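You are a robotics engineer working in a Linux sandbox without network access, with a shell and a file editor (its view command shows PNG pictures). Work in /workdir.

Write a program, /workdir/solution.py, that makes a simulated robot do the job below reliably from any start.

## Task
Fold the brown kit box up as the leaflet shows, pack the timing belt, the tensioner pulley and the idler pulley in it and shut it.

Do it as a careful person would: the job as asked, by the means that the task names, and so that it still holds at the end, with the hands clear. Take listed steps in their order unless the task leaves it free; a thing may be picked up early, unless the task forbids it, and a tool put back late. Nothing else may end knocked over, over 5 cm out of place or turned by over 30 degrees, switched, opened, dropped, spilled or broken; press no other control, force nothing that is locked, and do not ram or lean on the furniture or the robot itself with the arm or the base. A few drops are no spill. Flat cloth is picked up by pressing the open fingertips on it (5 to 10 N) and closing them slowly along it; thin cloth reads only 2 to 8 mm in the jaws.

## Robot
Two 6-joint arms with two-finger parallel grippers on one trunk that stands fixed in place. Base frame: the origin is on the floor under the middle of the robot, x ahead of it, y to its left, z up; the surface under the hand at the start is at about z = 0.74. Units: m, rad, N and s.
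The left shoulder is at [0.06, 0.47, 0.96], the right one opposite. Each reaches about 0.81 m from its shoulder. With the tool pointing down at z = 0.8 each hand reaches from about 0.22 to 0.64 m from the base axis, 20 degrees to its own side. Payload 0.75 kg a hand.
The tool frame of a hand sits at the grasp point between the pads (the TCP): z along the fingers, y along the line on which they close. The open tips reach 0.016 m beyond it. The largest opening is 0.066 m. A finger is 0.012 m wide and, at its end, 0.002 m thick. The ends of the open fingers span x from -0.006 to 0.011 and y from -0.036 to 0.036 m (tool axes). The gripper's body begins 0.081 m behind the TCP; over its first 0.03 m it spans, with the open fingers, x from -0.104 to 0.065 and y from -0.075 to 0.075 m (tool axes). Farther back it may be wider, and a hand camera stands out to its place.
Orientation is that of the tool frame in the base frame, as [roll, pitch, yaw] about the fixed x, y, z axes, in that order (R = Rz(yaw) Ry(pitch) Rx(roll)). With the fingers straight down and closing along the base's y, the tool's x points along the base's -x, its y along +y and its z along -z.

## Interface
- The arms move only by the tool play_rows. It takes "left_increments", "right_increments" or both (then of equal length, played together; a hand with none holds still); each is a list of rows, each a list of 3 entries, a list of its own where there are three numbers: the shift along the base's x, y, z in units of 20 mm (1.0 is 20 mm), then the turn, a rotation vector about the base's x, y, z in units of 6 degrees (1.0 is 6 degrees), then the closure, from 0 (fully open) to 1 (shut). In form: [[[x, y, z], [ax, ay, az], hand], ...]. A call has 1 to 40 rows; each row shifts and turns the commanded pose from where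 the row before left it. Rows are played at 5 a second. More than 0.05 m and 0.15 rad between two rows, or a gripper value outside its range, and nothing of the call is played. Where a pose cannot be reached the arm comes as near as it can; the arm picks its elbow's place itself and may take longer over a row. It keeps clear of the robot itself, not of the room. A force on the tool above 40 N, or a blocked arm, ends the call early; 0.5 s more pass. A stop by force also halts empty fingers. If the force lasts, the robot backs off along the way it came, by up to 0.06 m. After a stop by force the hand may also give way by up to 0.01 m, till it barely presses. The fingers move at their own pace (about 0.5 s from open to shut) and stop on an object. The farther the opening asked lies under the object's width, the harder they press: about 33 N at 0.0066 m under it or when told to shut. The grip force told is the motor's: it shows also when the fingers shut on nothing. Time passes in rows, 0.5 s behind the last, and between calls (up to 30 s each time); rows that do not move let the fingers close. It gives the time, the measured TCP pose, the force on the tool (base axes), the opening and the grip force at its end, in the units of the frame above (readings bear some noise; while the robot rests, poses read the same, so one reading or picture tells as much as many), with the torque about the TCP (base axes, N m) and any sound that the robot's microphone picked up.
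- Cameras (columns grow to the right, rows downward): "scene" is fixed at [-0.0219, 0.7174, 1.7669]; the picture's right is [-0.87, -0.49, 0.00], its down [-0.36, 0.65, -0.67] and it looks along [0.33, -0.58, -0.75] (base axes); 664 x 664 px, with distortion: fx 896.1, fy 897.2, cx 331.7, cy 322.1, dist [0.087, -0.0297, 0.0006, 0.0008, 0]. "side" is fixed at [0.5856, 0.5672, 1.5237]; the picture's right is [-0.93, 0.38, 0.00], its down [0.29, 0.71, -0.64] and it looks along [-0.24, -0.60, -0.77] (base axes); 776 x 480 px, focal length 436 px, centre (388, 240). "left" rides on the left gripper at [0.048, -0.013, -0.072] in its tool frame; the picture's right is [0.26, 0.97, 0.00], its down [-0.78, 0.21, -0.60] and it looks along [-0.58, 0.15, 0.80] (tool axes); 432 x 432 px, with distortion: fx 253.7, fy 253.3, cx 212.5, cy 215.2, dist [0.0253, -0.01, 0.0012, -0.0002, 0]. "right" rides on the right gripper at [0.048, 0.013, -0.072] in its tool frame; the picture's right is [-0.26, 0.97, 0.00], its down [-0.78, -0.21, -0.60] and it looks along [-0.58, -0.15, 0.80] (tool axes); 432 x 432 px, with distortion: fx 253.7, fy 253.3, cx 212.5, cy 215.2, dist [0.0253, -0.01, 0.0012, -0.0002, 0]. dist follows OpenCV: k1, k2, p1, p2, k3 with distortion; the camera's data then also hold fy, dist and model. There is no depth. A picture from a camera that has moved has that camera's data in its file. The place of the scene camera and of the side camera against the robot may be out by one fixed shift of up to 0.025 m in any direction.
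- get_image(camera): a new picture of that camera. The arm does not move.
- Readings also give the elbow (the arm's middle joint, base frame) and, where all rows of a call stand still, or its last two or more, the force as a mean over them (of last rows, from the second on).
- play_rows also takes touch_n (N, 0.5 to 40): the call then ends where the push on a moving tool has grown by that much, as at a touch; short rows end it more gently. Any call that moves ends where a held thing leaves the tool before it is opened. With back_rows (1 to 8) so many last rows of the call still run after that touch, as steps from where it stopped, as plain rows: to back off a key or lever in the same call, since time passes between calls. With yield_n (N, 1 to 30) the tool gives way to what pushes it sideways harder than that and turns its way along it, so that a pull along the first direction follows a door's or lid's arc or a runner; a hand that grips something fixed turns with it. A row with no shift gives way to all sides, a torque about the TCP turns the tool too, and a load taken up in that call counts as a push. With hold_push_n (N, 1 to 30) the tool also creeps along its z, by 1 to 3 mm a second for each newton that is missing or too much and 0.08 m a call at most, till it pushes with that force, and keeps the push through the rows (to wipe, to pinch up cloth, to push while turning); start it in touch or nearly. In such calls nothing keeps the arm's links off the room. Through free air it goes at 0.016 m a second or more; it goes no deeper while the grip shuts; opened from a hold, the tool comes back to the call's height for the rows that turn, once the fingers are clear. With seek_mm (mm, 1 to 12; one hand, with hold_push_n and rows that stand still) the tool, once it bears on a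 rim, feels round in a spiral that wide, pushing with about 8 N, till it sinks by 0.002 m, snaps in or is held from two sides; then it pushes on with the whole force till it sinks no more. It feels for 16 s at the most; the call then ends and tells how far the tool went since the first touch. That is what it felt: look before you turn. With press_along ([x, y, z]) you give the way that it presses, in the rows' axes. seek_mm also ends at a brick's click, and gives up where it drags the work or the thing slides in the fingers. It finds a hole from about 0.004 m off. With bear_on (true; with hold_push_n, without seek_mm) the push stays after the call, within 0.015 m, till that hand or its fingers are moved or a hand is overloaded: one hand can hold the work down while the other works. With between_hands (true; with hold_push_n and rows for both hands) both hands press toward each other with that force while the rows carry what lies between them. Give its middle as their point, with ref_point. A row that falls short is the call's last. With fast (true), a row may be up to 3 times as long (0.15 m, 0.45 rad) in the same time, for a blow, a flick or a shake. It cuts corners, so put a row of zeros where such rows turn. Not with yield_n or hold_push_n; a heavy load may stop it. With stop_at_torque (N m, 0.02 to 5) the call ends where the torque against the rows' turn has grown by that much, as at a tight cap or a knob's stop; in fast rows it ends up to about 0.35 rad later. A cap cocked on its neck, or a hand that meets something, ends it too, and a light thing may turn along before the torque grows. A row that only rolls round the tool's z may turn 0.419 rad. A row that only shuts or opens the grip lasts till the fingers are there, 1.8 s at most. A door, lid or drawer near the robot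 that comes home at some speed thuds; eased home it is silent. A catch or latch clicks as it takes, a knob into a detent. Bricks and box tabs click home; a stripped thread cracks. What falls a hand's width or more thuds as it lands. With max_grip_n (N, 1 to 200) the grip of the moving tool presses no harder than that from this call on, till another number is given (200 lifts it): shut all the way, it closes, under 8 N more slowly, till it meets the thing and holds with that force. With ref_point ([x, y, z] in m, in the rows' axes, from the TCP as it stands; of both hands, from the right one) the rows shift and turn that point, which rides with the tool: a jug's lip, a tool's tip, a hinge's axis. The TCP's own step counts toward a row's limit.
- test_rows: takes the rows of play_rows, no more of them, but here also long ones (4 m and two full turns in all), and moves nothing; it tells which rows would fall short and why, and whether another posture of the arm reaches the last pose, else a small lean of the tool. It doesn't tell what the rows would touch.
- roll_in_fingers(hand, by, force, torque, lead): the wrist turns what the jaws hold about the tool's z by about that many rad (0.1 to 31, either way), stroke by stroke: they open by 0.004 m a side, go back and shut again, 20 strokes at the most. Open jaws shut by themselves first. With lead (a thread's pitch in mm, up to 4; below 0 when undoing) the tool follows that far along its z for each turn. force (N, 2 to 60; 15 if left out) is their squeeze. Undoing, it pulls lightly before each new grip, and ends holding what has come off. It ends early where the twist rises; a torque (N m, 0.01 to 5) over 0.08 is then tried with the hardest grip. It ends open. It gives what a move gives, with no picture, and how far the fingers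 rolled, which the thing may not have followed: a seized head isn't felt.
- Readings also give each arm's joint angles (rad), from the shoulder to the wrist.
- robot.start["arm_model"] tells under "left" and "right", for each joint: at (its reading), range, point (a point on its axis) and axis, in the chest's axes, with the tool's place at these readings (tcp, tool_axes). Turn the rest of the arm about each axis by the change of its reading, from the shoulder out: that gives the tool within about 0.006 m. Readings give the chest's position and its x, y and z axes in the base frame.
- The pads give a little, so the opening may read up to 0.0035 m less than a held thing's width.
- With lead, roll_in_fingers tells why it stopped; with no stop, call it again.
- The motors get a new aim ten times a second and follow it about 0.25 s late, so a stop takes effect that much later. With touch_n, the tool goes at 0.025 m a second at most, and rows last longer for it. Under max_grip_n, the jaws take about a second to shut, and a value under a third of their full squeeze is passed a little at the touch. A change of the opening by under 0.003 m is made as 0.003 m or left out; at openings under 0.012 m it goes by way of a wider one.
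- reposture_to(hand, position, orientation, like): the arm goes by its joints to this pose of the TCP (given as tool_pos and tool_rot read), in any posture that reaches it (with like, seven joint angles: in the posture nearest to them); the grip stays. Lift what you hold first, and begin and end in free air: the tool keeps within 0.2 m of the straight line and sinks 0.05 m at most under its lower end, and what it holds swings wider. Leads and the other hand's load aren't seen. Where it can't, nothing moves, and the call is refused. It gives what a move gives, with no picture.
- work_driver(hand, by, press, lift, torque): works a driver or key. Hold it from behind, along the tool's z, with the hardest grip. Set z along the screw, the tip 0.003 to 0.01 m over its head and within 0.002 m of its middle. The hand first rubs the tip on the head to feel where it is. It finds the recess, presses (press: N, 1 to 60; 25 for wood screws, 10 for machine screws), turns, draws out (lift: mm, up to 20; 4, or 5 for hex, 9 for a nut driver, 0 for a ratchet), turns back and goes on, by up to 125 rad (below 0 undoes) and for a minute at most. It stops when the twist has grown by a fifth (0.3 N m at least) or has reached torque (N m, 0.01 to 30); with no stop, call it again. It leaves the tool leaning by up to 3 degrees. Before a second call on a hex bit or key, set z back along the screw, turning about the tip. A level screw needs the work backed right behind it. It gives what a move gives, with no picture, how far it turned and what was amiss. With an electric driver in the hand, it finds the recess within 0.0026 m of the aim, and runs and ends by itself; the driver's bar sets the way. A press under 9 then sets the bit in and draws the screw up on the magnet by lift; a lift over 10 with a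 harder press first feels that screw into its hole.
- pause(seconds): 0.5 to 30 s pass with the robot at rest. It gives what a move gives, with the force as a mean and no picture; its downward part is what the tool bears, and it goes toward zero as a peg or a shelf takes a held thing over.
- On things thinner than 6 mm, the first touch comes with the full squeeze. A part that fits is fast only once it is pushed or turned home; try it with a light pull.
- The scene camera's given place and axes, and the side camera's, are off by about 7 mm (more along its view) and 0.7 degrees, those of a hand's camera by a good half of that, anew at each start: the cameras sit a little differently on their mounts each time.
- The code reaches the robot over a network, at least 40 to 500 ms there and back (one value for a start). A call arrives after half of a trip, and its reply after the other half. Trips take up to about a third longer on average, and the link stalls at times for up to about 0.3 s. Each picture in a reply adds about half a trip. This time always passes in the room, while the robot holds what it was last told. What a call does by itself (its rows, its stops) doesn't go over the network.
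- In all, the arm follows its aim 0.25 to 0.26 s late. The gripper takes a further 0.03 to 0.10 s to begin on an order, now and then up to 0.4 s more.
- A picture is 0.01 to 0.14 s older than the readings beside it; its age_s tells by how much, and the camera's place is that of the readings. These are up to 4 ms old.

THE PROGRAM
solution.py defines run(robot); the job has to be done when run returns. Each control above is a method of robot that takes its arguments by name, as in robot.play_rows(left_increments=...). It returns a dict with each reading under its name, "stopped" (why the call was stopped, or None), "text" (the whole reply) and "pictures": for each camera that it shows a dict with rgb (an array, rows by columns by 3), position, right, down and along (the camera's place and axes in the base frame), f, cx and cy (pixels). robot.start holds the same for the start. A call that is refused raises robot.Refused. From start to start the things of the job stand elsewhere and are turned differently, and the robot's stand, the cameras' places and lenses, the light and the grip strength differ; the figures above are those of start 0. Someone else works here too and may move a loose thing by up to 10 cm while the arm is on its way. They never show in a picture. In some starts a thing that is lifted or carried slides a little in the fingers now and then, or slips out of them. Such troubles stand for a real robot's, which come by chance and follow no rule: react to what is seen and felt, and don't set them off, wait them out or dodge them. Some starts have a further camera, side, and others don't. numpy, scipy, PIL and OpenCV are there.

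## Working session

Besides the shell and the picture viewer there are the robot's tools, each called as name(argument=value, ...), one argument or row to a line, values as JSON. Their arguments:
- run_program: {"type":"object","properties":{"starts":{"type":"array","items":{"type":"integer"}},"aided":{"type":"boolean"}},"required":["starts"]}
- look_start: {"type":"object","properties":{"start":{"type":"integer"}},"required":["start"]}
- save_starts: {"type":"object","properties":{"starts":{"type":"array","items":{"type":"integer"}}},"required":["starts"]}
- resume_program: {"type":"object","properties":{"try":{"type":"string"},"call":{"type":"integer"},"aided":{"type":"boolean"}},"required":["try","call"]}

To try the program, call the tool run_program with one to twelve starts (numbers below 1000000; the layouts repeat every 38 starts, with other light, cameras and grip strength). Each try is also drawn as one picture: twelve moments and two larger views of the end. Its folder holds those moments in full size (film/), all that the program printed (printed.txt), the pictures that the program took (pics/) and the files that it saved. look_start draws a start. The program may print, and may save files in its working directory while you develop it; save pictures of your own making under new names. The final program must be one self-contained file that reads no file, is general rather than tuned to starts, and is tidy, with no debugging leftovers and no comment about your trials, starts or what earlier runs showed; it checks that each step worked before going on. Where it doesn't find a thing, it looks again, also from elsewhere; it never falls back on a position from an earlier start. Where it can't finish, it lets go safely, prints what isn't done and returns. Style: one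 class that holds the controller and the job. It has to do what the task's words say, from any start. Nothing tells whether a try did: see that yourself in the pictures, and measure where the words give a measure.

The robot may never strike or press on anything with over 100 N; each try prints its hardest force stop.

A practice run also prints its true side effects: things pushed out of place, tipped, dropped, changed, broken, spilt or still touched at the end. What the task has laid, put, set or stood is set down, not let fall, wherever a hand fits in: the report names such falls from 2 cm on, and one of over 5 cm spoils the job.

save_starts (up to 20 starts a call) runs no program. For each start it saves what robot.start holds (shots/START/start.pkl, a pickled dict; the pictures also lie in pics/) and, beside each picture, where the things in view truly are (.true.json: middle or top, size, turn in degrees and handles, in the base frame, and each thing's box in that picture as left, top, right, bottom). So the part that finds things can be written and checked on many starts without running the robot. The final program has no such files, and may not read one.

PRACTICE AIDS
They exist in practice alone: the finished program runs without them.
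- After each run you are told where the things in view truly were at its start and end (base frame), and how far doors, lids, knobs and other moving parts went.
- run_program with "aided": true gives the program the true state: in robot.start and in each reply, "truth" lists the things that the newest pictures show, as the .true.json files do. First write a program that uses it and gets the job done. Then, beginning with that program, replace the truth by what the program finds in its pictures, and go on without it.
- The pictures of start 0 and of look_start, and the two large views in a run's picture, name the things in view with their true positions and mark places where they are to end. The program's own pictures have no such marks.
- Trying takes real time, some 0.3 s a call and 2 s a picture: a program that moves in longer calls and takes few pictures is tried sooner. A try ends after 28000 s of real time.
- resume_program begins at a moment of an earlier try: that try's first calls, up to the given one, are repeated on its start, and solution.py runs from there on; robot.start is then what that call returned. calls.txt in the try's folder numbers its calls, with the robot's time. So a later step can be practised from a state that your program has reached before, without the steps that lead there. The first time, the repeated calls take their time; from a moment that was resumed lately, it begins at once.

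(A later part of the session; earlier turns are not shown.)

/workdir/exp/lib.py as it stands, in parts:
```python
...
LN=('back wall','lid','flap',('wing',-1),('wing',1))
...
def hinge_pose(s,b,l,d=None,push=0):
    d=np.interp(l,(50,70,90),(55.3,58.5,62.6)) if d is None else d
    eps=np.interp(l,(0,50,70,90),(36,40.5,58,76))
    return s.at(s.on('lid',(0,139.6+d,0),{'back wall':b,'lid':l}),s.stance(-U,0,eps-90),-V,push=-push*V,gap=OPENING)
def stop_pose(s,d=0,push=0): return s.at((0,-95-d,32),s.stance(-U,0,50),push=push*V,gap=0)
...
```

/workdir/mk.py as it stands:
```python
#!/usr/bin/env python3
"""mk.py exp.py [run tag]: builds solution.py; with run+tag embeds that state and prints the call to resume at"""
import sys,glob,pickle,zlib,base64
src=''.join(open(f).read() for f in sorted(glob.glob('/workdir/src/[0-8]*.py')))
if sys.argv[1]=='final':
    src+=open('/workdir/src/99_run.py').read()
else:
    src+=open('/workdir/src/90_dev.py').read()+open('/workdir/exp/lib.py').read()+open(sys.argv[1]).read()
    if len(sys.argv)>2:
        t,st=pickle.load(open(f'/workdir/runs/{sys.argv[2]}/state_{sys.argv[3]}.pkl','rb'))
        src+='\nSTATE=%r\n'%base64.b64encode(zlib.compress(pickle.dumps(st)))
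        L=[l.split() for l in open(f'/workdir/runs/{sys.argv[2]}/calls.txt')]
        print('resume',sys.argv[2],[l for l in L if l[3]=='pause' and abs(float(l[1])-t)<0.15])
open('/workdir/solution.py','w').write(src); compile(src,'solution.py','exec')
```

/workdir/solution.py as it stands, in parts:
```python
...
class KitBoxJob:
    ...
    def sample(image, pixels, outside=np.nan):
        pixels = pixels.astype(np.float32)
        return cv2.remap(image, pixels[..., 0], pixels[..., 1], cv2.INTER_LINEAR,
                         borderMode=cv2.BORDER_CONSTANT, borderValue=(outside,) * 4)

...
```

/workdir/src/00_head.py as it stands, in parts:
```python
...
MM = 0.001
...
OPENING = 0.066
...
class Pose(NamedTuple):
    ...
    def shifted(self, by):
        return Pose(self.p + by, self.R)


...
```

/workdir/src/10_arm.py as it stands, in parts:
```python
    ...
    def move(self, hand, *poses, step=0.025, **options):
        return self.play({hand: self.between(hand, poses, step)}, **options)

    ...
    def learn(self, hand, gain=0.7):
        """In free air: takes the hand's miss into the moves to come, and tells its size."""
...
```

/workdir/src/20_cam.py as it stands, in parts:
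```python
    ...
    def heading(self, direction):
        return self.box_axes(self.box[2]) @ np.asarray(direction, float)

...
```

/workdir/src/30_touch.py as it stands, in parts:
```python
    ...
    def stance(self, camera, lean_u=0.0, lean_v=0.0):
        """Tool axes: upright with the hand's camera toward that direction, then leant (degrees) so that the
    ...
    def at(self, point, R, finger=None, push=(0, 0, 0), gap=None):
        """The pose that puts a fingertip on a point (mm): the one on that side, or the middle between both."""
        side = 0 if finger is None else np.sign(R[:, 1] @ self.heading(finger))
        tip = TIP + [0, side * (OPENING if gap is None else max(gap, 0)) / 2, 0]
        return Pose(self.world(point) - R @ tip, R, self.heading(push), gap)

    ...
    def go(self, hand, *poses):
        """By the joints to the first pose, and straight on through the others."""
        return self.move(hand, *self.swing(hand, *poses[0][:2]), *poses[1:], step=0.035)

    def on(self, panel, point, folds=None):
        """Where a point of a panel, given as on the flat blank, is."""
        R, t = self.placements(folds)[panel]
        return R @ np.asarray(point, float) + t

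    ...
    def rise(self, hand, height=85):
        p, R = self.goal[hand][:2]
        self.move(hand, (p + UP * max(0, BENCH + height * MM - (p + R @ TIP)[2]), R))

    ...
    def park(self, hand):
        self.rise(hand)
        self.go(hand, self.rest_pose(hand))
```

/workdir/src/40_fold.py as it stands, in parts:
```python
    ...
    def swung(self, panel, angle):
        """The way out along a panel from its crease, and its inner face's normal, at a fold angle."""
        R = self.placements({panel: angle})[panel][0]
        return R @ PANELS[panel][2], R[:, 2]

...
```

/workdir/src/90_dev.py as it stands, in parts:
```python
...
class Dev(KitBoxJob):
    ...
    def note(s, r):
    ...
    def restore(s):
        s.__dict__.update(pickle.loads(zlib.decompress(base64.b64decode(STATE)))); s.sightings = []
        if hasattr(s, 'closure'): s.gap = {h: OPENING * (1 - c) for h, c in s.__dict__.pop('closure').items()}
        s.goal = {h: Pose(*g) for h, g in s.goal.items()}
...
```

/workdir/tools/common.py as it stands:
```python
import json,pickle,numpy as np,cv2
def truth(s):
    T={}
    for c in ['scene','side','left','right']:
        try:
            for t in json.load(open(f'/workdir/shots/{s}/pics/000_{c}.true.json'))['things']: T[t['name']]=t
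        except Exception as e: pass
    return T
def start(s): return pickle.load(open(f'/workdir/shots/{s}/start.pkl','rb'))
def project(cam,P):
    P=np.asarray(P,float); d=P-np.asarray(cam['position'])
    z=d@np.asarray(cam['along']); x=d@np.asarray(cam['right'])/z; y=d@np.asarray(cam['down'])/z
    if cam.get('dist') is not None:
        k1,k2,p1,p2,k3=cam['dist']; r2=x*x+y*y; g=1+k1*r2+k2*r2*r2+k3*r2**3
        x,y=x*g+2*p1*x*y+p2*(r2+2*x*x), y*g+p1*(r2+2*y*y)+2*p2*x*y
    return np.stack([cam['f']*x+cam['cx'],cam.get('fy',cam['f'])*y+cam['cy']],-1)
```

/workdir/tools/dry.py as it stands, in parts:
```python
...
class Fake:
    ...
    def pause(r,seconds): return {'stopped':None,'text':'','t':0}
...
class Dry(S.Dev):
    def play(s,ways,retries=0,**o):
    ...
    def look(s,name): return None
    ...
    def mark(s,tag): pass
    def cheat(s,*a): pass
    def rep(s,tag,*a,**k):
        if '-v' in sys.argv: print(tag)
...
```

View /workdir/v/a.png

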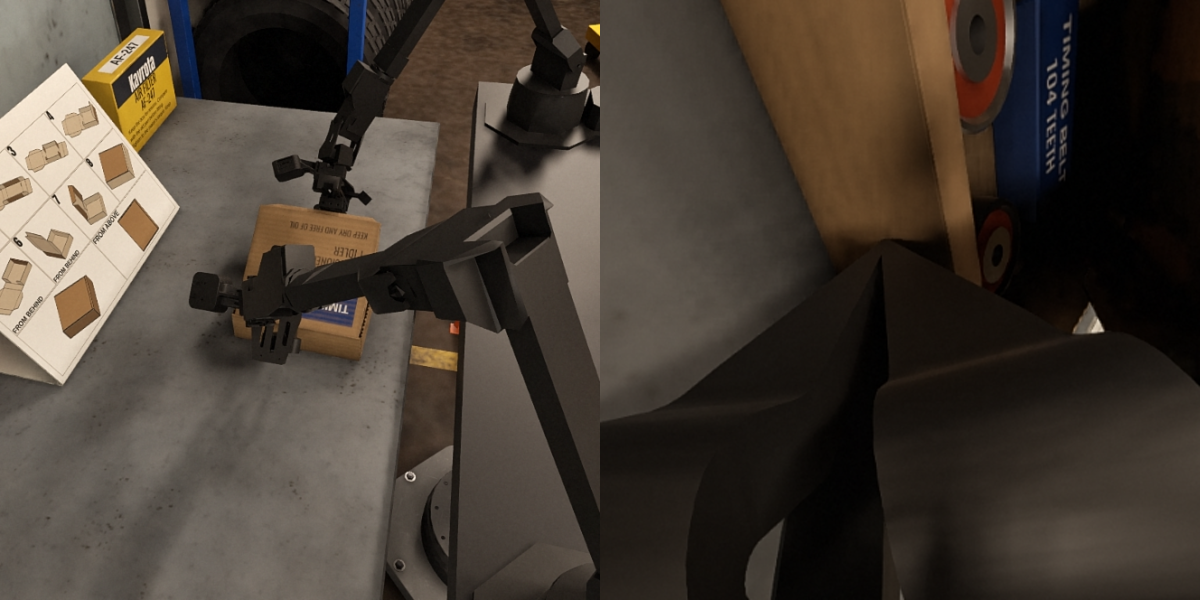

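```bash
cd /workdir && cat >> exp/lib.py <<'EOF'
def tuck_pose(s,l,gap,up=0,push=0,lean=38):
    return s.at(s.on('lid',(0,312.6-25,-up),{'back wall':90,'lid':l}),s.stance(-U,0,lean),V,push=-push*W,gap=gap)
EOF
cat > exp/e36.py <<'EOF'
def experiment(s):
    s.restore(); f,h=s.front,s.back; s.look('scene'); s.cheat(*LN)
    s.move(f,stop_pose(s,60)); s.gap[f]=OPENING; s.rep('free',h,-V,LN)
    out=tuck_pose(s,57,OPENING,12)
    s.go(f,out.shifted(s.heading((0,-0.06,0.0))),out); s.learn(f); s.move(f,tuck_pose(s,57,OPENING)); s.rep('on',f,V,LN)
    K=np.array([(57,66,38),(63,52,38),(68,40,38),(72,33,38),(76,33,38),(80,33,38),(81,33,15),(82,33,-3),(86,33,-3),(90,33,-3)])
    for a,b in zip(K,K[1:]):
        T=[a+(b-a)*t for t in np.linspace(0.25,1,4)]
        s.play({f:[tuck_pose(s,l,g*MM,0,1.5+(l>79)*3,e) for l,g,e in T],h:[hinge_pose(s,90,l,push=3) for l,g,e in T]}); s.rep(b,f,V,LN)
    s.move(f,tuck_pose(s,90,0.033,0,15,-3),tuck_pose(s,90,0.033,0,15,-3)); s.rep('press',f,V,LN); s.mark('shut')
    s.move(h,hinge_pose(s,90,90).shifted(s.heading((0,0.03,0.03)))); s.park(h); s.look('scene'); s.rep('back off',f,V,LN)
    s.move(f,tuck_pose(s,90,0.033,20,0,-3),step=0.004); s.rep('off',f,V,LN); s.park(f); s.note(s.robot.pause(seconds=20)); s.look('scene'); s.rep('end',f,V,LN)
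EOF
./mk.py exp/e36.py 054_start1 l60 && python3 tools/dry.py | tail -20
```

```text
resume 054_start1 [['334', '810.8', 's', 'pause']]
  ! experiment:914 rfing -1@12/14 lid
  ! experiment:918 hands 18@3/4 L[ 12 -75 -78] R[ 12  75 -78]
  ! experiment:918 hands 11@3/4 L[-19 -75 -78] R[-19  75 -87], rbody 3@3/4 flap
  ! experiment:918 hands 4@3/4 L[-19 -75 -78] R[-19  75 -87], rbody -1@3/4 flap
  ! experiment:919 hands 4@0/2 L[-19 -75 -78] R[-19  75 -87], rbody -1@0/2 flap
  ! experiment:920 hands 18@0/2 L[-19 -75 -78] R[ -19   75 -105], rbody -1@0/2 flap
  ! rise:538 rbody -1@0/1 flap
  ! park:551 rbody -1@0/18 flap
  ! experiment:921 rbody -1@0/6 lid
  ! park:551 rfing -1@1/22 flap
calls 19 rows 106
```

```bash
cd /workdir && cat > exp/e36.py <<'EOF'
def experiment(s):
    s.restore(); f,h=s.front,s.back; s.look('scene'); s.cheat(*LN)
    s.move(f,stop_pose(s,60)); s.gap[f]=OPENING; s.rep('free',h,-V,LN)
    out=tuck_pose(s,57,OPENING,12)
    s.go(f,out.shifted(s.heading((0,-0.05,0.02))),out); s.learn(f); s.move(f,tuck_pose(s,57,OPENING)); s.rep('on',f,V,LN)
    K=np.array([(57,66,38),(63,52,38),(68,40,38),(72,33,38),(76,33,38),(80,33,38),(80,38,22),(81,62,22),(86,62,22),(90,62,22)])
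    for a,b in zip(K,K[1:]):
        T=[a+(b-a)*t for t in np.linspace(0.25,1,4)]; s.folds['lid']=b[0]
        s.play({f:[tuck_pose(s,l,g*MM,0,1.5+(l>79)*3,e) for l,g,e in T],h:[hinge_pose(s,90,min(l,80),push=3) for l,g,e in T]}); s.rep(b,f,V,LN)
    s.move(f,tuck_pose(s,90,0.062,0,15,22),tuck_pose(s,90,0.062,0,15,22)); s.rep('press',f,V,LN); s.mark('shut')
    s.move(h,hinge_pose(s,90,80).shifted(s.heading((0,0.03,0.03)))); s.park(h); s.look('scene'); s.rep('back off',f,V,LN)
    s.move(f,tuck_pose(s,90,0.062,20,0,22),step=0.004); s.rep('off',f,V,LN); s.rise(f,120); s.park(f); s.note(s.robot.pause(seconds=20)); s.look('scene'); s.rep('end',f,V,LN)
EOF
./mk.py exp/e36.py 054_start1 l60 && python3 tools/dry.py | tail -20
```

```text
resume 054_start1 [['334', '810.8', 's', 'pause']]
  ! experiment:914 rfing 2@8/15 flap
calls 20 rows 103
```

resume_program(
  try="054_start1",
  call=334,
  aided=true,
)

```text
start 1: the program ran to its end; ended at 868 s after 25 calls; force stops 0; side effects: none; picture: runs/055_start1/film.png
truly, at the start (base frame, m): brown kit box middle [0.435, -0.091, 0.741], turned -3.0 degrees; timing belt middle [0.381, 0.353, 0.751], turned -1.0 degrees; brown kit box inside top [0.435, -0.089, 0.743], turned -3.0 degrees; tensioner pulley middle [0.606, -0.284, 0.751], turned -124.0 degrees; idler pulley middle [0.423, -0.333, 0.751], turned -152.0 degrees; brown kit box left front ear middle [0.308, -0.201, 0.741], turned to -0.0 degrees (shut 90.0, open 0.0); brown kit box wall top middle [0.427, -0.234, 0.741], turned to -0.0 degrees (shut 90.0, open 0.0); brown kit box front wall middle [0.428, -0.207, 0.741], turned to -0.0 degrees (shut 90.0, open 0.0); brown kit box inner wall middle [0.425, -0.261, 0.741],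 turned to 0.0 degrees (shut 90.0, open 0.0); brown kit box left side middle [0.315, -0.084, 0.741], turned to 0.0 degrees (shut 90.0, open 0.0); brown kit box left back ear middle [0.322, 0.031, 0.741], turned to 0.0 degrees (shut 90.0, open 0.0); brown kit box right front ear middle [0.549, -0.216, 0.741], turned to -0.0 degrees (shut 90.0, open 0.0); brown kit box left lid wing middle [0.339, 0.145, 0.741], turned to 0.0 degrees (shut 90.0, open 0.0); brown kit box right side middle [0.556, -0.098, 0.741], turned to 0.0 degrees (shut 90.0, open 0.0); brown kit box back wall middle [0.442, 0.024, 0.741], turned to -0.0 degrees (shut 90.0, open 0.0); brown kit box lid middle [0.449, 0.135, 0.741], turned to 0.0 degrees (shut 90.0, open 0.0)
truly, at the end (base frame, m): brown kit box middle [0.41, 0.009, 0.741], turned -2.0 degrees; timing belt middle [0.413, 0.045, 0.754], turned -3.0 degrees; brown kit box inside top [0.41, 0.011, 0.743], turned -2.0 degrees; tensioner pulley middle [0.37, -0.019, 0.754], turned -58.0 degrees; idler pulley middle [0.448, -0.022, 0.754], turned -85.0 degrees; brown kit box lid middle [0.413, 0.112, 0.863], turned to 53.2 degrees (shut 90.0, open 0.0); compound bottle middle [0.375, 0.805, 0.79], turned -90.0 degrees; glaze bottle middle [0.305, 0.81, 0.795], turned -90.0 degrees; brown kit box left lid wing middle [0.321, 0.096, 0.862], turned to 90.6 degrees (shut 90.0, open 0.0); brown kit box lid flap middle [0.412, 0.085, 0.965], turned to 10.1 degrees (shut 90.0, open 0.0); polish bottle middle [0.445, 0.815, 0.795], turned -90.0 degrees; brown kit box back wall middle [0.413, 0.116, 0.76], turned to 49.8 degrees (shut 90.0, open 0.0); brown kit box left back ear middle [0.343, 0.1, 0.765], turned to 88.9 degrees (shut 90.0,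 open 0.0); brown kit box right lid wing middle [0.504, 0.09, 0.862], turned to 91.1 degrees (shut 90.0, open 0.0); sealant bottle middle [0.515, 0.815, 0.79], turned -90.0 degrees; brown kit box wall top middle [0.407, -0.079, 0.79], turned to 81.6 degrees (shut 90.0, open 0.0)
truly, parts that move: brown kit box left front ear turns from 90 (shut) to 0 (open) degrees: -0 at the start, -0 to -0 on the way, -0 at the end; brown kit box wall top turns from 90 (shut) to 0 (open) degrees: -0 at the start, -0 to 81.6 on the way, 81.6 at the end; brown kit box front wall turns from 90 (shut) to 0 (open) degrees: -0 at the start, -0 to 89.5 on the way, 89.5 at the end; brown kit box inner wall turns from 90 (shut) to 0 (open) degrees: 0 at the start, 0 to 97.4 on the way, 97.4 at the end; brown kit box left side turns from 90 (shut) to 0 (open) degrees: 0 at the start, 0 to 90.4 on the way, 90.4 at the end; brown kit box left back ear turns from 90 (shut) to 0 (open) degrees: 0 at the start, 0 to 90.1 on the way, 88.9 at the end; brown kit box right front ear turns from 90 (shut) to 0 (open) degrees: -0 at the start, -0 to -0 on the way, -0 at the end; brown kit box left lid wing turns from 90 (shut) to 0 (open) degrees: 0 at the start, 0 to 91.5 on the way, 90.6 at the end
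free: tip [ 2.5 44.2 82.6] e[2.2 1.  3.3] F [-0.7  3.3 -1.8] box [0. 0. 1.] 1 t0 | 90.5 56.4 64.2 91.5 91.9
on: tip [  2.1 -32.2 132.7] e[ 2.  -0.4  1.4] F [0.6 1.1 2.6] box [ 0. -1.  1.] 1 t0 | 90.5 55.5 64.2 91.5 91.9
[63 52 38]: tip [  1.4 -39.1 117.5] e[ 1.6  0.3 -0.8] F [-0.9  0.1  2.2] box [-1. -3.  1.] -0 t0 | 90.5 61.5 64.2 91.5 91.9
[68 40 38]: tip [  2.1 -41.  114.6] e[2.2 0.5 5.1] F [-1.5 -3.8  7.3] box [ 0. -3.  1.] 1 t0 | 90.5 62.5 64.6 91.5 91.9
[72 33 38]: tip [  4.3 -42.6 108.1] e[ 4.4 -0.7  5.8] F [-1.1 -5.8  7.3] box [ 2. -3.  1.] 1 t0 | 88.7 67.1 60.7 91.5 91.9
[76 33 38]: tip [  4.7 -46.6  97.2] e[ 4.8 -2.5  4.3] F [-1.7 -5.3  7.5] box [ 2. -3.  1.] 1 t0 | 88.1 72.4 54.1 91.5 91.9
[80 33 38]: tip [ 13.9 -66.6  72.1] e[ 13.4 -13.2  -4.7] F [-0.4 -5.6  2.2] box [8. 4. 1.] 2 t0 | 86.7 85.5 6.2 90.6 91.1
[80 38 22]: tip [  8.6 -64.1  71.8] e[ 8.3 -9.9 -4.5] F [-1.8 -6.3  2. ] box [6. 3. 1.] 1 t0 | 86.8 85.3 -11.2 90.6 91.1
[81 62 22]: tip [  0.8 -55.   67.8] e[ 0.9 -0.8 -6. ] F [ 3.5  4.5 -0.9] box [4. 1. 2.] 1 t0 | 90.5 82.4 11.4 90.6 91.1
[86 62 22]: tip [  1.  -56.5  59.7] e[ 1.1 -0.7 -1.5] F [-0.1  1.5  3.2] box [4. 0. 1.] 1 t0 | 90.5 85.5 11.4 90.6 91.1
[90 62 22]: tip [  0.7 -57.2  52.9] e[ 0.9 -0.9  1.9] F [-2.  -2.9  7.6] box [4. 0. 1.] 1 t0 | 90.4 88.1 9.9 90.6 91.1
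press: tip [  1.  -56.9  51.4] e[ 1.  -0.9  0.1] F [ 2.   0.9 15.2] box [4. 0. 1.] 1 t0 | 90.0 88.9 -7.5 90.6 91.1
back off: tip [  0.9 -56.6  51.2] e[ 0.8 -0.8 -0.2] F [ 0.2  1.8 14.6] box [4. 0. 1.] 1 t0 | 89.5 89.5 -11.0 90.6 91.1
off: tip [  3.3 -56.7  69.7] e[ 3.1 -0.4 -1.3] F [-0.3  0.3 -3.3] box [4. 0. 1.] 1 t0 | 88.4 83.9 7.6 90.6 91.1
end: tip [ -52.5 -451.4  223.1] e[ 0.9 -0.8 -0.9] F [ 0.7  0.9 -0.4] box [4. 0. 1.] 1 t0 | 49.8 53.2 10.1 90.6 91.1
```

```bash
cd /workdir && cat >> exp/lib.py <<'EOF'
def tuck_pose(s,l,f,r=28,push=0):
    F={'back wall':90,'lid':l,'flap':f}
    return s.at(s.on('flap',(0,312.6+r,-1),F),s.stance(-U,0,50),push=push*s.swung('flap',f)[1] if 0 else push*V,gap=0)
def press_pose(s,l,up=0,push=0):
    return s.at(s.on('lid',(0,312.6-20,-up),{'back wall':90,'lid':l}),s.stance(-U,0,25),push=-push*W,gap=0)
EOF
cat > exp/e36.py <<'EOF'
def experiment(s):
    s.restore(); f,h=s.front,s.back; s.look('scene'); s.cheat(*LN)
    s.move(f,stop_pose(s,45)); s.move(h,*[hinge_pose(s,90,l,push=3) for l in (63,66,69,72)]); s.rep('72',h,-V,LN); s.folds['lid']=72
    out=tuck_pose(s,72,60)
    s.move(f,out.shifted(s.heading((0,-0.04,0.0))),out.shifted(s.heading((0,-0.015,0.0)))); s.learn(f); s.look(f); s.move(f,out); s.rep('on',f,None,LN)
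    K=np.array([(72,60,28,0),(72,80,28,2),(72,95,27,4),(72,106,26,5),(76,104,25,5),(80,102,25,5)])
    for a,b in zip(K,K[1:]):
        T=[a+(b-a)*t for t in np.linspace(0.25,1,4)]; s.folds['lid']=b[0]; s.folds['flap']=b[1]
        s.play({f:[tuck_pose(s,*t) for t in T],h:[hinge_pose(s,90,t[0],push=3+t[3]) for t in T]}); s.rep(b,f,None,LN)
    s.move(h,hinge_pose(s,90,82,push=5)); p=tuck_pose(s,80,102,25)
    s.move(f,p.shifted(s.heading((0,-0.015,0.002))),press_pose(s,80,15).shifted(s.heading((0,-0.05,0))),press_pose(s,80,12)); s.rep('above',f,None,LN); s.mark('tucked')
    s.move(f,*[press_pose(s,l,0,4) for l in (81,83,85,87,89)]); s.rep('down',f,None,LN); s.folds.update(lid=90,flap=90)
    s.move(f,press_pose(s,90,0,15),press_pose(s,90,0,15)); s.rep('press',f,None,LN); s.mark('shut')
    s.move(h,hinge_pose(s,90,80).shifted(s.heading((0,0.03,0.03)))); s.park(h); s.look('scene'); s.rep('back off',f,None,LN)
    s.move(f,press_pose(s,90,20),step=0.004); s.rep('off',f,None,LN); s.rise(f,120); s.park(f); s.look('scene'); s.rep('parked',f,None,LN); s.note(s.robot.pause(seconds=30)); s.look('scene'); s.rep('end',f,None,LN)
EOF
./mk.py exp/e36.py 054_start1 l60 && python3 tools/dry.py | tail -20
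```

```text
resume 054_start1 [['334', '810.8', 's', 'pause']]
calls 20 rows 92
```

resume_program(
  try="054_start1",
  call=334,
  aided=true,
)

```text
start 1: the program ran to its end; ended at 877 s after 28 calls; force stops 0; side effects: none; picture: runs/056_start1/film.png
truly, at the start (base frame, m): brown kit box middle [0.435, -0.091, 0.741], turned -3.0 degrees; timing belt middle [0.381, 0.353, 0.751], turned -1.0 degrees; brown kit box inside top [0.435, -0.089, 0.743], turned -3.0 degrees; tensioner pulley middle [0.606, -0.284, 0.751], turned -124.0 degrees; idler pulley middle [0.423, -0.333, 0.751], turned -152.0 degrees; brown kit box left front ear middle [0.308, -0.201, 0.741], turned to -0.0 degrees (shut 90.0, open 0.0); brown kit box wall top middle [0.427, -0.234, 0.741], turned to -0.0 degrees (shut 90.0, open 0.0); brown kit box front wall middle [0.428, -0.207, 0.741], turned to -0.0 degrees (shut 90.0, open 0.0); brown kit box inner wall middle [0.425, -0.261, 0.741], turned to 0.0 degrees (shut 90.0, open 0.0); brown kit box left side middle [0.315, -0.084, 0.741], turned to 0.0 degrees (shut 90.0, open 0.0); brown kit box left back ear middle [0.322, 0.031, 0.741], turned to 0.0 degrees (shut 90.0, open 0.0); brown kit box right front ear middle [0.549, -0.216, 0.741], turned to -0.0 degrees (shut 90.0, open 0.0); brown kit box left lid wing middle [0.339, 0.145, 0.741], turned to 0.0 degrees (shut 90.0, open 0.0); brown kit box right side middle [0.556, -0.098, 0.741], turned to 0.0 degrees (shut 90.0, open 0.0); brown kit box back wall middle [0.442, 0.024, 0.741], turned to -0.0 degrees (shut 90.0, open 0.0); brown kit box lid middle [0.449, 0.135, 0.741], turned to 0.0 degrees (shut 90.0, open 0.0)
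truly, at the end (base frame, m): brown kit box middle [0.406, 0.005, 0.741], turned -3.0 degrees; timing belt middle [0.41, 0.041, 0.754], turned -4.0 degrees; tensioner pulley middle [0.366, -0.021, 0.754], turned -59.0 degrees; idler pulley middle [0.444, -0.026, 0.754], turned -86.0 degrees; compound bottle middle [0.375, 0.805, 0.79], turned -90.0 degrees; glaze bottle middle [0.305, 0.81, 0.795], turned -90.0 degrees; polish bottle middle [0.445, 0.815, 0.795], turned -90.0 degrees; brown kit box wall top middle [0.402, -0.083, 0.79], turned to 81.7 degrees (shut 90.0, open 0.0); sealant bottle middle [0.515, 0.815, 0.79], turned -90.0 degrees; brown kit box back wall middle [0.411, 0.098, 0.766], turned to 87.5 degrees (shut 90.0, open 0.0); brown kit box front wall middle [0.402, -0.086, 0.766], turned to 89.5 degrees (shut 90.0, open 0.0); brown kit box inner wall middle [0.402, -0.079, 0.767], turned to 97.4 degrees (shut 90.0, open 0.0)
truly, parts that move: brown kit box left front ear turns from 90 (shut) to 0 (open) degrees: -0 at the start, -0 to -0 on the way, -0 at the end; brown kit box wall top turns from 90 (shut) to 0 (open) degrees: -0 at the start, -0 to 81.7 on the way, 81.7 at the end; brown kit box front wall turns from 90 (shut) to 0 (open) degrees: -0 at the start, -0 to 89.5 on the way, 89.5 at the end; brown kit box inner wall turns from 90 (shut) to 0 (open) degrees: 0 at the start, 0 to 97.4 on the way, 97.4 at the end; brown kit box left side turns from 90 (shut) to 0 (open) degrees: 0 at the start, 0 to 90.4 on the way, 90.4 at the end; brown kit box left back ear turns from 90 (shut) to 0 (open) degrees: 0 at the start, 0 to 0 on the way, 0 at the end; brown kit box right front ear turns from 90 (shut) to 0 (open) degrees: -0 at the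 start, -0 to -0 on the way, -0 at the end; brown kit box left lid wing turns from 90 (shut) to 0 (open) degrees: 0 at the start, 0 to 91.5 on the way, 91.5 at the end
72: tip [ 2.3 36.4 71.6] e[2.  0.1 2.2] F [-3.9  4.6  2.6] box [ 0. -1.  1.] 1 t0 | 90.5 68.7 64.2 91.5 91.9
on: tip [  1.3 -97.6  85.9] e[ 1.4 -2.2 -0.2] F [-4.1 -3.7  1. ] box [ 0. -1.  1.] 1 t0 | 90.5 68.9 66.3 91.5 91.9
[72 80 28  2]: tip [  2.1 -90.4  78.8] e[ 2.1 -2.2 -0.7] F [-3.9 -5.   1.9] box [ 0. -1.  1.] 1 t0 | 90.5 69.2 82.2 91.5 91.9
[72 95 27  4]: tip [  3.7 -81.7  78.7] e[ 3.6 -0.3  1.4] F [-3.  -6.2  2.3] box [ 0. -1.  1.] 1 t0 | 90.5 69.5 96.8 91.5 91.9
[ 72 106  26   5]: tip [  2.2 -77.5  77.4] e[ 2.2 -1.2  0.3] F [-3.  -6.7  2. ] box [ 0. -3.  1.] -0 t0 | 90.5 68.8 107.6 91.5 91.9
[ 76 104  25   5]: tip [  2.2 -78.7  67.5] e[2.1 0.  1. ] F [-0.1 -0.2  2.2] box [ 0. -3.  1.] -0 t0 | 90.5 71.4 107.8 91.5 91.9
[ 80 102  25   5]: tip [  3.3 -80.4  55.1] e[ 3.2 -0.1  0.5] F [ 1.  -1.1  2.5] box [ 0. -3.  1.] -0 t0 | 90.5 75.2 106.8 91.5 91.9
above: tip [ -1.5 -57.6  88.6] e[-1.4 -0.8 -0.8] F [-3.1 -3.7  1.2] box [ 0. -3.  1.] -0 t0 | 90.5 76.6 95.9 91.5 91.9
down: tip [ -0.8 -62.1  51.2] e[-0.7 -0.6 -2.5] F [0.2 0.5 3.2] box [ 0. -4.  1.] -0 t0 | 90.5 89.0 91.2 91.5 91.9
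press: tip [ -2.6 -65.   43.4] e[-2.3 -3.4 -7.6] F [ 0.5  0.8 12.5] box [ 0. -4.  1.] -0 t0 | 90.5 91.7 88.7 91.5 91.9
back off: tip [ -2.7 -65.1  43.4] e[-2.4 -3.6 -7.6] F [ 0.9  1.4 12.1] box [ 0. -4.  1.] -0 t0 | 90.5 91.7 88.7 91.5 91.9
off: tip [  1.2 -62.   69.2] e[ 1.1 -0.6 -1.8] F [-0.2  0.2 -2.2] box [ 0. -4.  1.] -0 t0 | 87.5 94.7 85.1 91.5 91.9
parked: tip [ -50.2 -481.4  223.3] e[ 1.9  0.3 -0.7] F [4.2 1.  0.4] box [ 0. -4.  1.] -0 t0 | 87.5 94.7~ 85.1~ 91.5~ 91.9~
end: tip [ -53.3 -483.1  222.9] e[-1.2 -1.4 -1.1] F [ 2.5 -0.1  0.2] box [ 0. -4.  1.] -0 t0 | 87.5 94.7~ 85.1~ 91.5~ 91.9~
```

```bash
cd /workdir && ls runs/056_start1/pics runs/056_start1/film && tail -3 runs/056_start1/calls.txt
```

```text
runs/056_start1/film:
00_810s.png
01_810s.png
02_811s.png
03_811s.png
04_838s.png
05_838s.png
06_846s.png
07_846s.png
08_877s.png
09_877s.png
10_877s.png
11_877s.png

runs/056_start1/pics:
403_scene.json
403_scene.png
407_right.json
407_right.png
423_scene.json
423_scene.png
428_scene.json
428_scene.png
430_scene.json
430_scene.png
360 846.2 s get_image
361 876.9 s pause
362 877.1 s get_image
```

View /workdir/runs/056_start1/film.png

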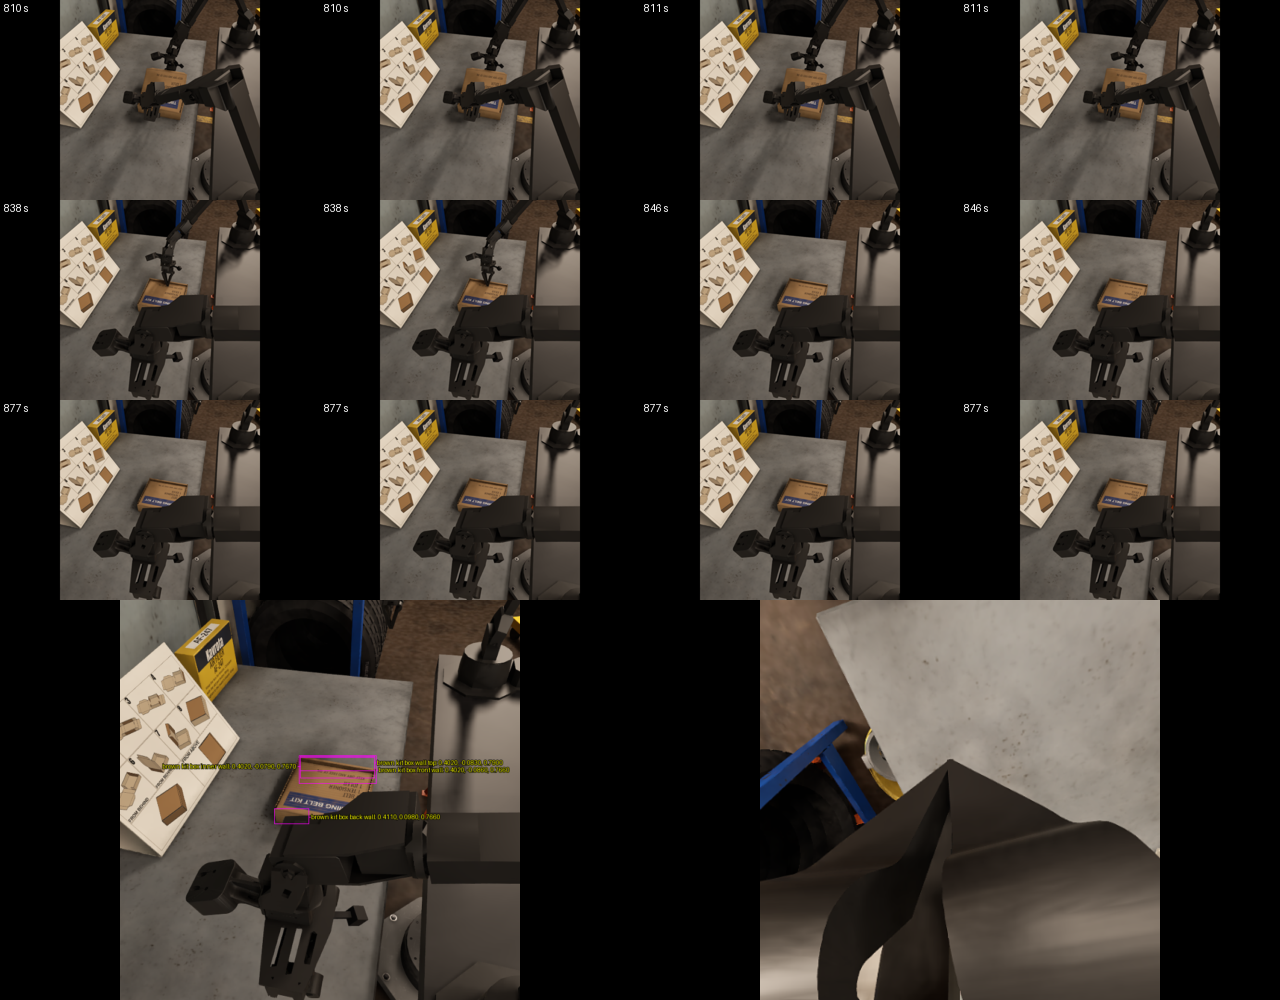

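```bash
cd /workdir && cat tools/common.py; ls tools exp v | head -120; for f in e23 e24 e25 e27 e28; do echo "== $f"; cat exp/$f.py; done
```

```text
import json,pickle,numpy as np,cv2
def truth(s):
    T={}
    for c in ['scene','side','left','right']:
        try:
            for t in json.load(open(f'/workdir/shots/{s}/pics/000_{c}.true.json'))['things']: T[t['name']]=t
        except Exception as e: pass
    return T
def start(s): return pickle.load(open(f'/workdir/shots/{s}/start.pkl','rb'))
def project(cam,P):
    P=np.asarray(P,float); d=P-np.asarray(cam['position'])
    z=d@np.asarray(cam['along']); x=d@np.asarray(cam['right'])/z; y=d@np.asarray(cam['down'])/z
    if cam.get('dist') is not None:
        k1,k2,p1,p2,k3=cam['dist']; r2=x*x+y*y; g=1+k1*r2+k2*r2*r2+k3*r2**3
        x,y=x*g+2*p1*x*y+p2*(r2+2*x*x), y*g+p1*(r2+2*y*y)+2*p2*x*y
    return np.stack([cam['f']*x+cam['cx'],cam.get('fy',cam['f'])*y+cam['cy']],-1)
exp:
e1.py
e10.py
e11.py
e12.py
e13.py
e14.py
e15.py
e16.py
e17.py
e18.py
e19.py
e2.py
e20.py
e21.py
e22.py
e23.py
e24.py
e25.py
e26.py
e27.py
e28.py
e29.py
e3.py
e30.py
e31.py
e32.py
e33.py
e34.py
e35.py
e36.py
e4.py
e5.py
e6.py
e7.py
e8.py
e9.py
kin.py
lib.py

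tools:
armfit.py
common.py
dry.py
flatfit.py
fric.py
mont.py
scan.py
summ.py
t1.py
t2.py
t3.py
t4.py
t5.py
t6.py
t7.py
t8.py

v:
a.png
b.png
err.pkl
template.png
== e23
def experiment(s):
    s.restore(); s.look('scene'); s.cheat(); s.rise(s.back); s.pin(s.back,(5,60),20,(20,42))
    for k in (NEAR,FAR):
        lift_side(s,k); s.cheat(); sweep_side(s,k); s.cheat(('front ear',k),('back ear',k),('side',k))
    s.rise(s.front); s.rise(s.back); s.pin(s.back,(-10,62),12,(12,40)); s.mark('sides'); s.cheat()
    s.fine=2
    for k in (FAR,NEAR): s.folds['front ear',k]=-25; sweep_ear(s,s.front,('front ear',k)); s.cheat(); s.fine=5
    s.mark('fears')
== e24
def experiment(s):
    s.restore(); s.look('scene'); s.cheat(); s.fine=6
    for k in (FAR,NEAR): turn_ear(s,s.front,('front ear',k)); s.cheat()
    s.mark('fears'); s.fine=7
    s.park(s.front); s.park(s.back); s.look('scene'); s.pin(s.front,(-10,-62),12,(5,35))
    for k in (FAR,NEAR): s.folds['back ear',k]=-28; sweep_ear(s,s.back,('back ear',k)); s.cheat()
    s.park(s.back); s.park(s.front); s.look('scene'); s.mark('ears')
== e25
def experiment(s):
    s.restore(); s.look('scene'); s.cheat(*FN,('back ear',-1),('back ear',1))
    nudge_side(s,s.front,FAR)
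    lift_front(s); s.cheat(); s.pin(s.back,(15,55),20,(12,30)); s.mark('lifted'); s.cheat()
    h=s.front
    s.move(h,*[roll_way(s,f,0) for f in range(15,86,5)]); s.rep('85',h,V,FN)
    for lo,hi in ((0,60),(60,90),(90,120),(120,150)):
        if not s.move(h,*[roll_way(s,88,t) for t in np.linspace(lo,hi,6)]): raise Trouble('jam')
        s.rep(hi,h,V,FN)
    s.mark('r150')
    R=s.stance(-U,0,0); c=np.array([0,-88.3,22.])
    s.move(h,s.at(c,R,gap=0.02),s.at(c,R,gap=0.014)); s.rep('14',h,V,FN)
    s.set_grip(h,0,max_grip_n=14); s.rep('pinch',h,V,FN); print(s.reading[h+'_finger_gap'],s.reading[h+'_grip_force'])
    for F in (10,20,30):
        z=s.fingertip(h)[2]; s.move(h,s.at((0,-88.3,z),R,push=-F*W)); s.rep(F,h,V,FN)
    s.mark('pushed')
    s.set_grip(h,0.03,max_grip_n=200); s.rise(h); s.rep('off',h,V,FN); s.mark('front')
== e27
def experiment(s):
    s.restore(); s.look('scene'); s.cheat(); s.goal[s.back]=s.goal[s.back]._replace(push=-20*UP)
    h=s.front; FN=('front wall','wall top','inner wall')
    s.move(h,*[roll_way(s,f,0) for f in range(15,86,5)])
    for lo,hi in ((0,126),(134,152)):
        if not s.move(h,*[roll_way(s,88,t) for t in np.arange(lo,hi+1,9)]): raise Trouble('jam')
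        s.rep(hi,h,V,FN); print(s.reading[h+'_finger_gap'],s.reading[h+'_grip_force'],s.reading[s.back+'_contact_force'])
    R=s.stance(-U,0,0)
    s.move(h,s.at((0,-93.1,6),R,-V,gap=0.03),s.at((0,-93.1,4),R,-V,-2*W,gap=0.03)); s.rep('low',h,V,FN); s.mark('low')
    for g in (0.024,0.018,0.012,0):
        s.move(h,*[s.at((0,-93.1+max(g*500,4.8),4),R,gap=g)]*2); s.rep(g,h,V,FN); print(s.reading[h+'_finger_gap'],s.reading[h+'_grip_force'])
    s.note(s.robot.pause(seconds=4)); s.rep('wait',h,V,FN); print(s.reading[h+'_finger_gap'],s.reading[h+'_grip_force'])
    s.mark('pinched'); s.look(h)
== e28
def experiment(s):
    s.restore(); s.look('scene'); s.cheat()
    h=s.front; FN=('front wall','wall top','inner wall'); R=s.stance(-U,0,0)
    for hand in HANDS: q=s.joints(hand); s.command[hand]=s.command[hand][0]+(np.array([0.010,0.003,0.010]) if hand==h else [0,0,0.01]),s.command[hand][1]
    c=s.fingertip(h); s.move(h,s.at(c,R)); s.rep('here',h,V,FN)
    for F in (8,16,24,32):
        c=s.fingertip(h); s.move(h,*[s.at(c,R,push=-F*W)]*3); s.rep(F,h,V,FN); print(s.reading[h+'_finger_gap'],s.reading.get('sound'))
    s.mark('pushed'); s.look(h)
    s.move(h,s.at(s.fingertip(h),R))
    s.set_grip(h,0.02); s.rep('open',h,V,FN)
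```

```bash
cd /workdir && cat > tools/top.py <<'EOF'
import sys,numpy as np,cv2
sys.path.insert(0,'/workdir'); sys.path.insert(0,'/workdir/tools')
import solution as S
from common import start
ims=[]
for n in map(int,sys.argv[1:]):
    st=start(n); s=S.KitBoxJob(type('R',(),{'start':st}))
    xs=np.arange(0.85,0.15,-0.003); ys=np.arange(0.75,-0.78,-0.003)
    P=np.stack([*np.meshgrid(ys,xs)[::-1],np.full((len(xs),len(ys)),0.745)],-1)
    p=dict(st['pictures']['scene'],name='scene'); p['axes']=np.column_stack([p['right'],p['down'],p['along']]); p['position']=np.array(p['position'])
    im=np.ascontiguousarray(s.sample(p['rgb'],s.project(p,P),0)[...,::-1])
    for y in (-0.6,-0.5,-0.4,0,0.4,0.5,0.6):
        for x in (0.3,0.4,0.5,0.6): cv2.circle(im,(int((0.75-y)/0.003),int((0.85-x)/0.003)),1,(0,255,0),-1)
    cv2.putText(im,str(n),(3,20),0,0.7,(0,255,255),2); ims.append(im)
while len(ims)%3: ims.append(0*ims[0])
cv2.imwrite('/workdir/v/a.png',np.vstack([np.hstack(ims[i:i+3]) for i in range(0,len(ims),3)]))
EOF
python3 tools/top.py 0 2 3 4 5 6 7 8 9 10 11 12 13 14 15 16 17 18
```

```text
(no output)
```

View /workdir/v/a.png

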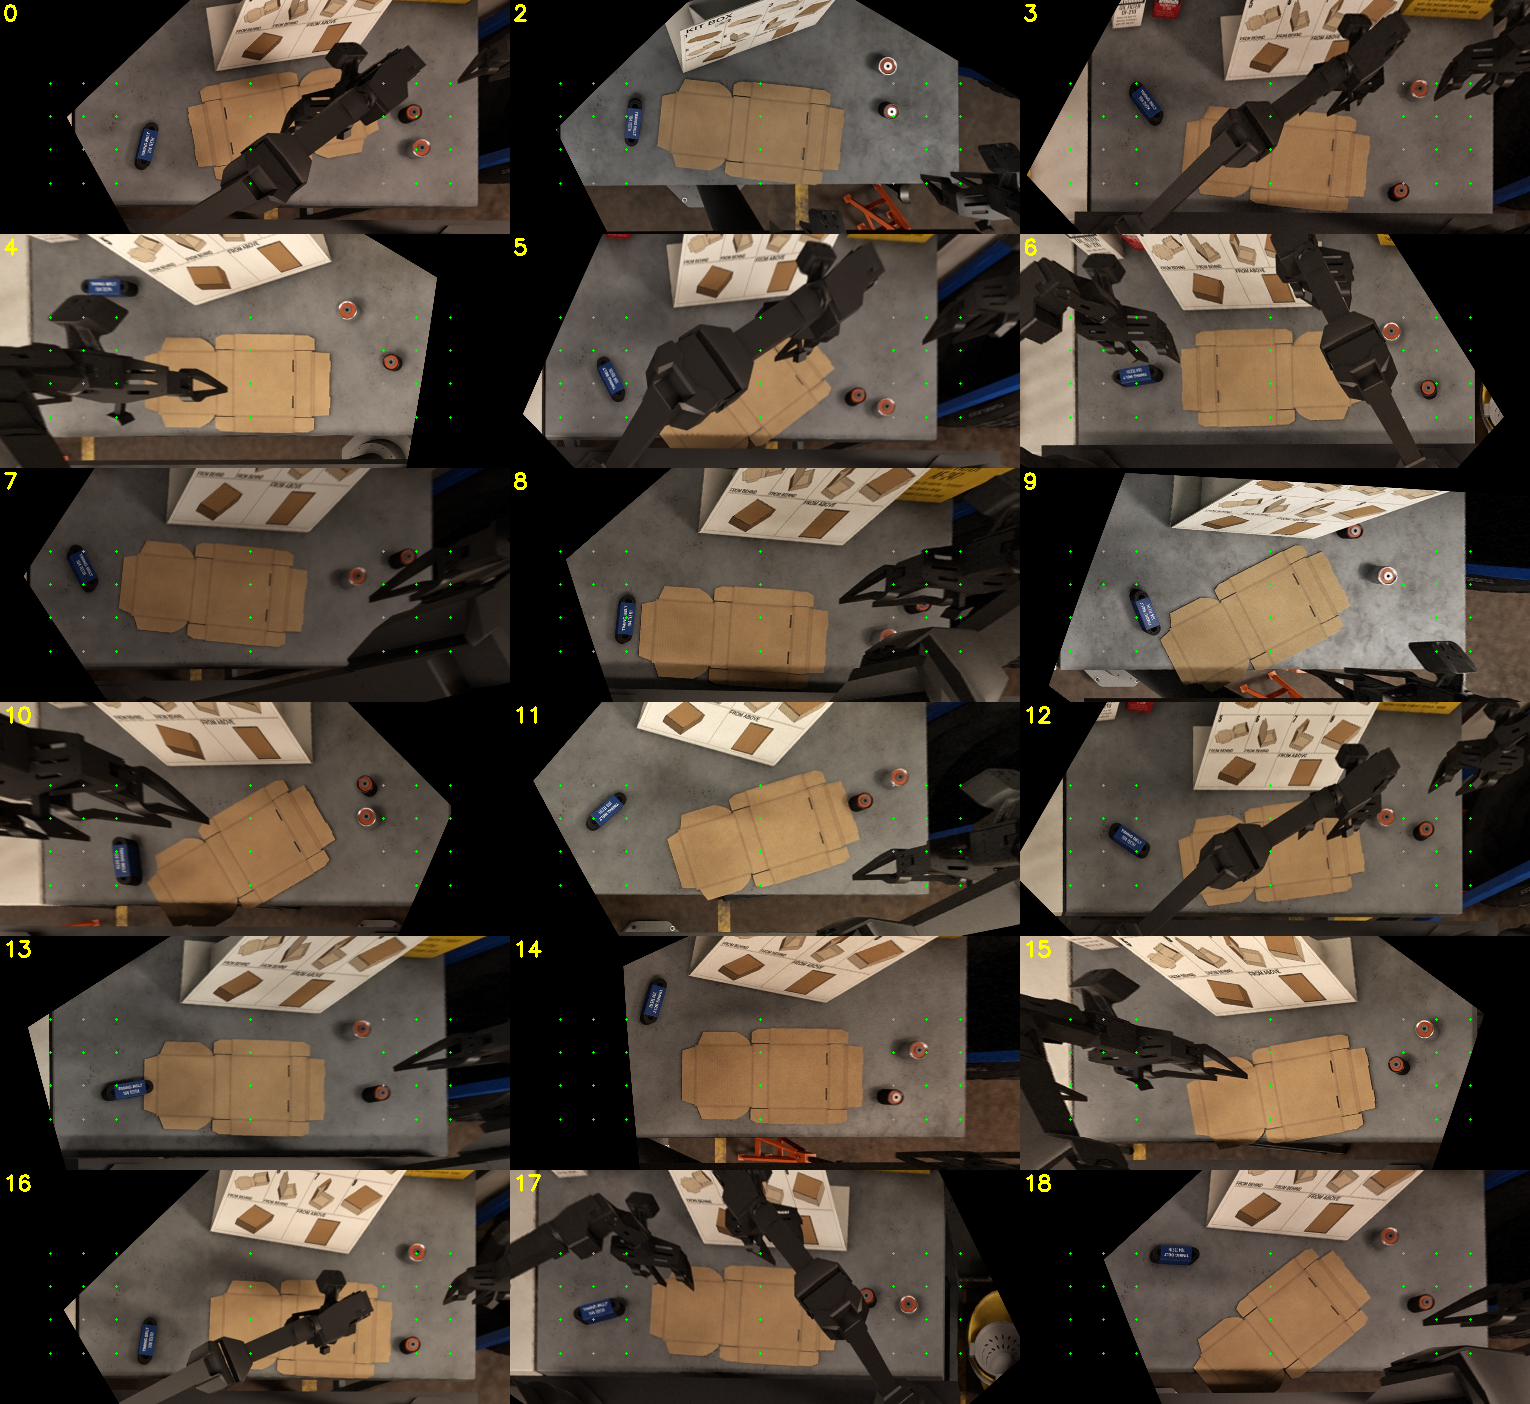

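```bash
cd /workdir && python3 tools/top.py 1 $(seq 19 37) && python3 - <<'EOF'
import sys; sys.path.insert(0,'/workdir/tools')
from common import *
for n in range(38):
    T=truth(n); g=lambda k:(' '.join('%.2f'%x for x in T[k]['centre'][:2]) if k in T else '-')
    print(n,g('brown kit box'),int(T['brown kit box']['yaw']),'|',g('timing belt'),int(T.get('timing belt',{'yaw':999})['yaw']),'|',g('tensioner pulley'),'|',g('idler pulley'),'S' if 'side' in start(n)['pictures'] else '')
EOF
```

```text
0 0.48 0.01 -170 | 0.41 0.35 -13 | 0.41 -0.45 | 0.51 -0.43 S
1 0.43 -0.09 -3 | 0.38 0.35 -1 | 0.61 -0.28 | 0.42 -0.33 S
2 0.45 -0.04 -6 | 0.48 0.39 173 | 0.65 -0.36 | 0.52 -0.37 S
3 0.37 -0.07 -6 | 0.53 0.39 -143 | 0.57 -0.41 | 0.27 -0.35 S
4 0.40 -0.04 -1 | 0.67 0.40 -91 | 0.60 -0.29 | 0.45 -0.42 S
5 0.41 -0.02 38 | 0.41 0.46 27 | 0.33 -0.37 | 0.36 -0.28 S
6 0.41 0.09 -179 | 0.41 0.41 99 | 0.54 -0.35 | 0.37 -0.46 S
7 0.45 0.04 -6 | 0.52 0.50 -153 | 0.49 -0.29 | 0.55 -0.43 S
8 0.34 0.02 -3 | 0.38 0.42 -5 | 0.34 -0.33 | 0.44 -0.43 S
9 0.42 0.01 27 | 0.42 0.41 21 | 0.52 -0.28 | 0.65 -0.19 S
10 0.42 -0.05 30 | 0.36 0.34 -174 | 0.49 -0.37 | 0.58 -0.36 S
11 0.48 -0.07 17 | 0.53 0.47 132 | 0.63 -0.38 | 0.56 -0.28 S
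12 0.43 -0.09 8 | 0.45 0.42 -124 | 0.52 -0.35 | 0.48 -0.47 S
13 0.40 -0.02 -2 | 0.39 0.39 -81 | 0.56 -0.30 | 0.38 -0.35 S
14 0.43 -0.13 -1 | 0.65 0.32 164 | 0.50 -0.46 | 0.36 -0.39 S
15 0.40 -0.10 10 | 0.49 0.39 -40 | 0.56 -0.47 | 0.46 -0.39 S
16 0.39 -0.24 -2 | 0.34 0.30 -8 | 0.61 -0.50 | 0.34 -0.48 S
17 0.41 -0.04 -3 | 0.41 0.46 -74 | 0.44 -0.45 | 0.46 -0.32 S
18 0.41 -0.08 38 | 0.58 0.30 87 | 0.63 -0.32 | 0.44 -0.42 S
19 0.46 -0.16 17 | 0.39 0.34 -96 | 0.45 -0.53 | 0.35 -0.40 S
20 0.40 0.01 24 | 0.63 0.47 -92 | 0.56 -0.30 | 0.37 -0.29 S
21 0.48 -0.06 14 | 0.40 0.34 -174 | 0.54 -0.34 | 0.51 -0.50 S
22 0.45 -0.19 -9 | 0.40 0.35 2 | 0.54 -0.46 | 0.28 -0.37 S
23 0.46 -0.09 5 | 0.47 0.37 -163 | 0.52 -0.33 | 0.64 -0.29 S
24 0.41 -0.06 4 | 0.40 0.46 -39 | 0.55 -0.36 | 0.42 -0.33 S
25 0.47 -0.01 12 | 0.54 0.42 147 | 0.42 -0.33 | 0.65 -0.17 S
26 0.44 -0.06 10 | 0.54 0.42 149 | 0.45 -0.32 | 0.48 -0.47 S
27 0.43 -0.15 1 | 0.47 0.34 139 | 0.59 -0.55 | 0.48 -0.47 S
28 0.45 0.02 179 | 0.51 0.35 62 | 0.41 -0.47 | 0.53 -0.42 S
29 0.41 0.06 -168 | 0.45 0.44 -13 | 0.51 -0.42 | 0.37 -0.33 S
30 0.44 -0.04 17 | 0.46 0.48 32 | 0.69 -0.30 | 0.34 -0.34 S
31 0.45 -0.07 -6 | 0.42 0.42 10 | 0.57 -0.38 | 0.35 -0.40 S
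32 0.43 -0.10 4 | 0.39 0.41 135 | 0.69 -0.21 | 0.42 -0.33 S
33 0.44 -0.08 26 | 0.64 0.44 -99 | 0.30 -0.34 | 0.60 -0.30 S
34 0.42 -0.20 12 | 0.45 0.37 127 | 0.53 -0.49 | 0.43 -0.44 S
35 0.43 0.01 160 | 0.56 0.50 -67 | 0.46 -0.36 | 0.63 -0.26 S
36 0.44 -0.12 -8 | 0.43 0.33 157 | 0.43 -0.47 | 0.27 -0.43 S
37 0.44 0.04 -9 | 0.35 0.41 -119 | 0.69 -0.27 | 0.51 -0.34 S
```

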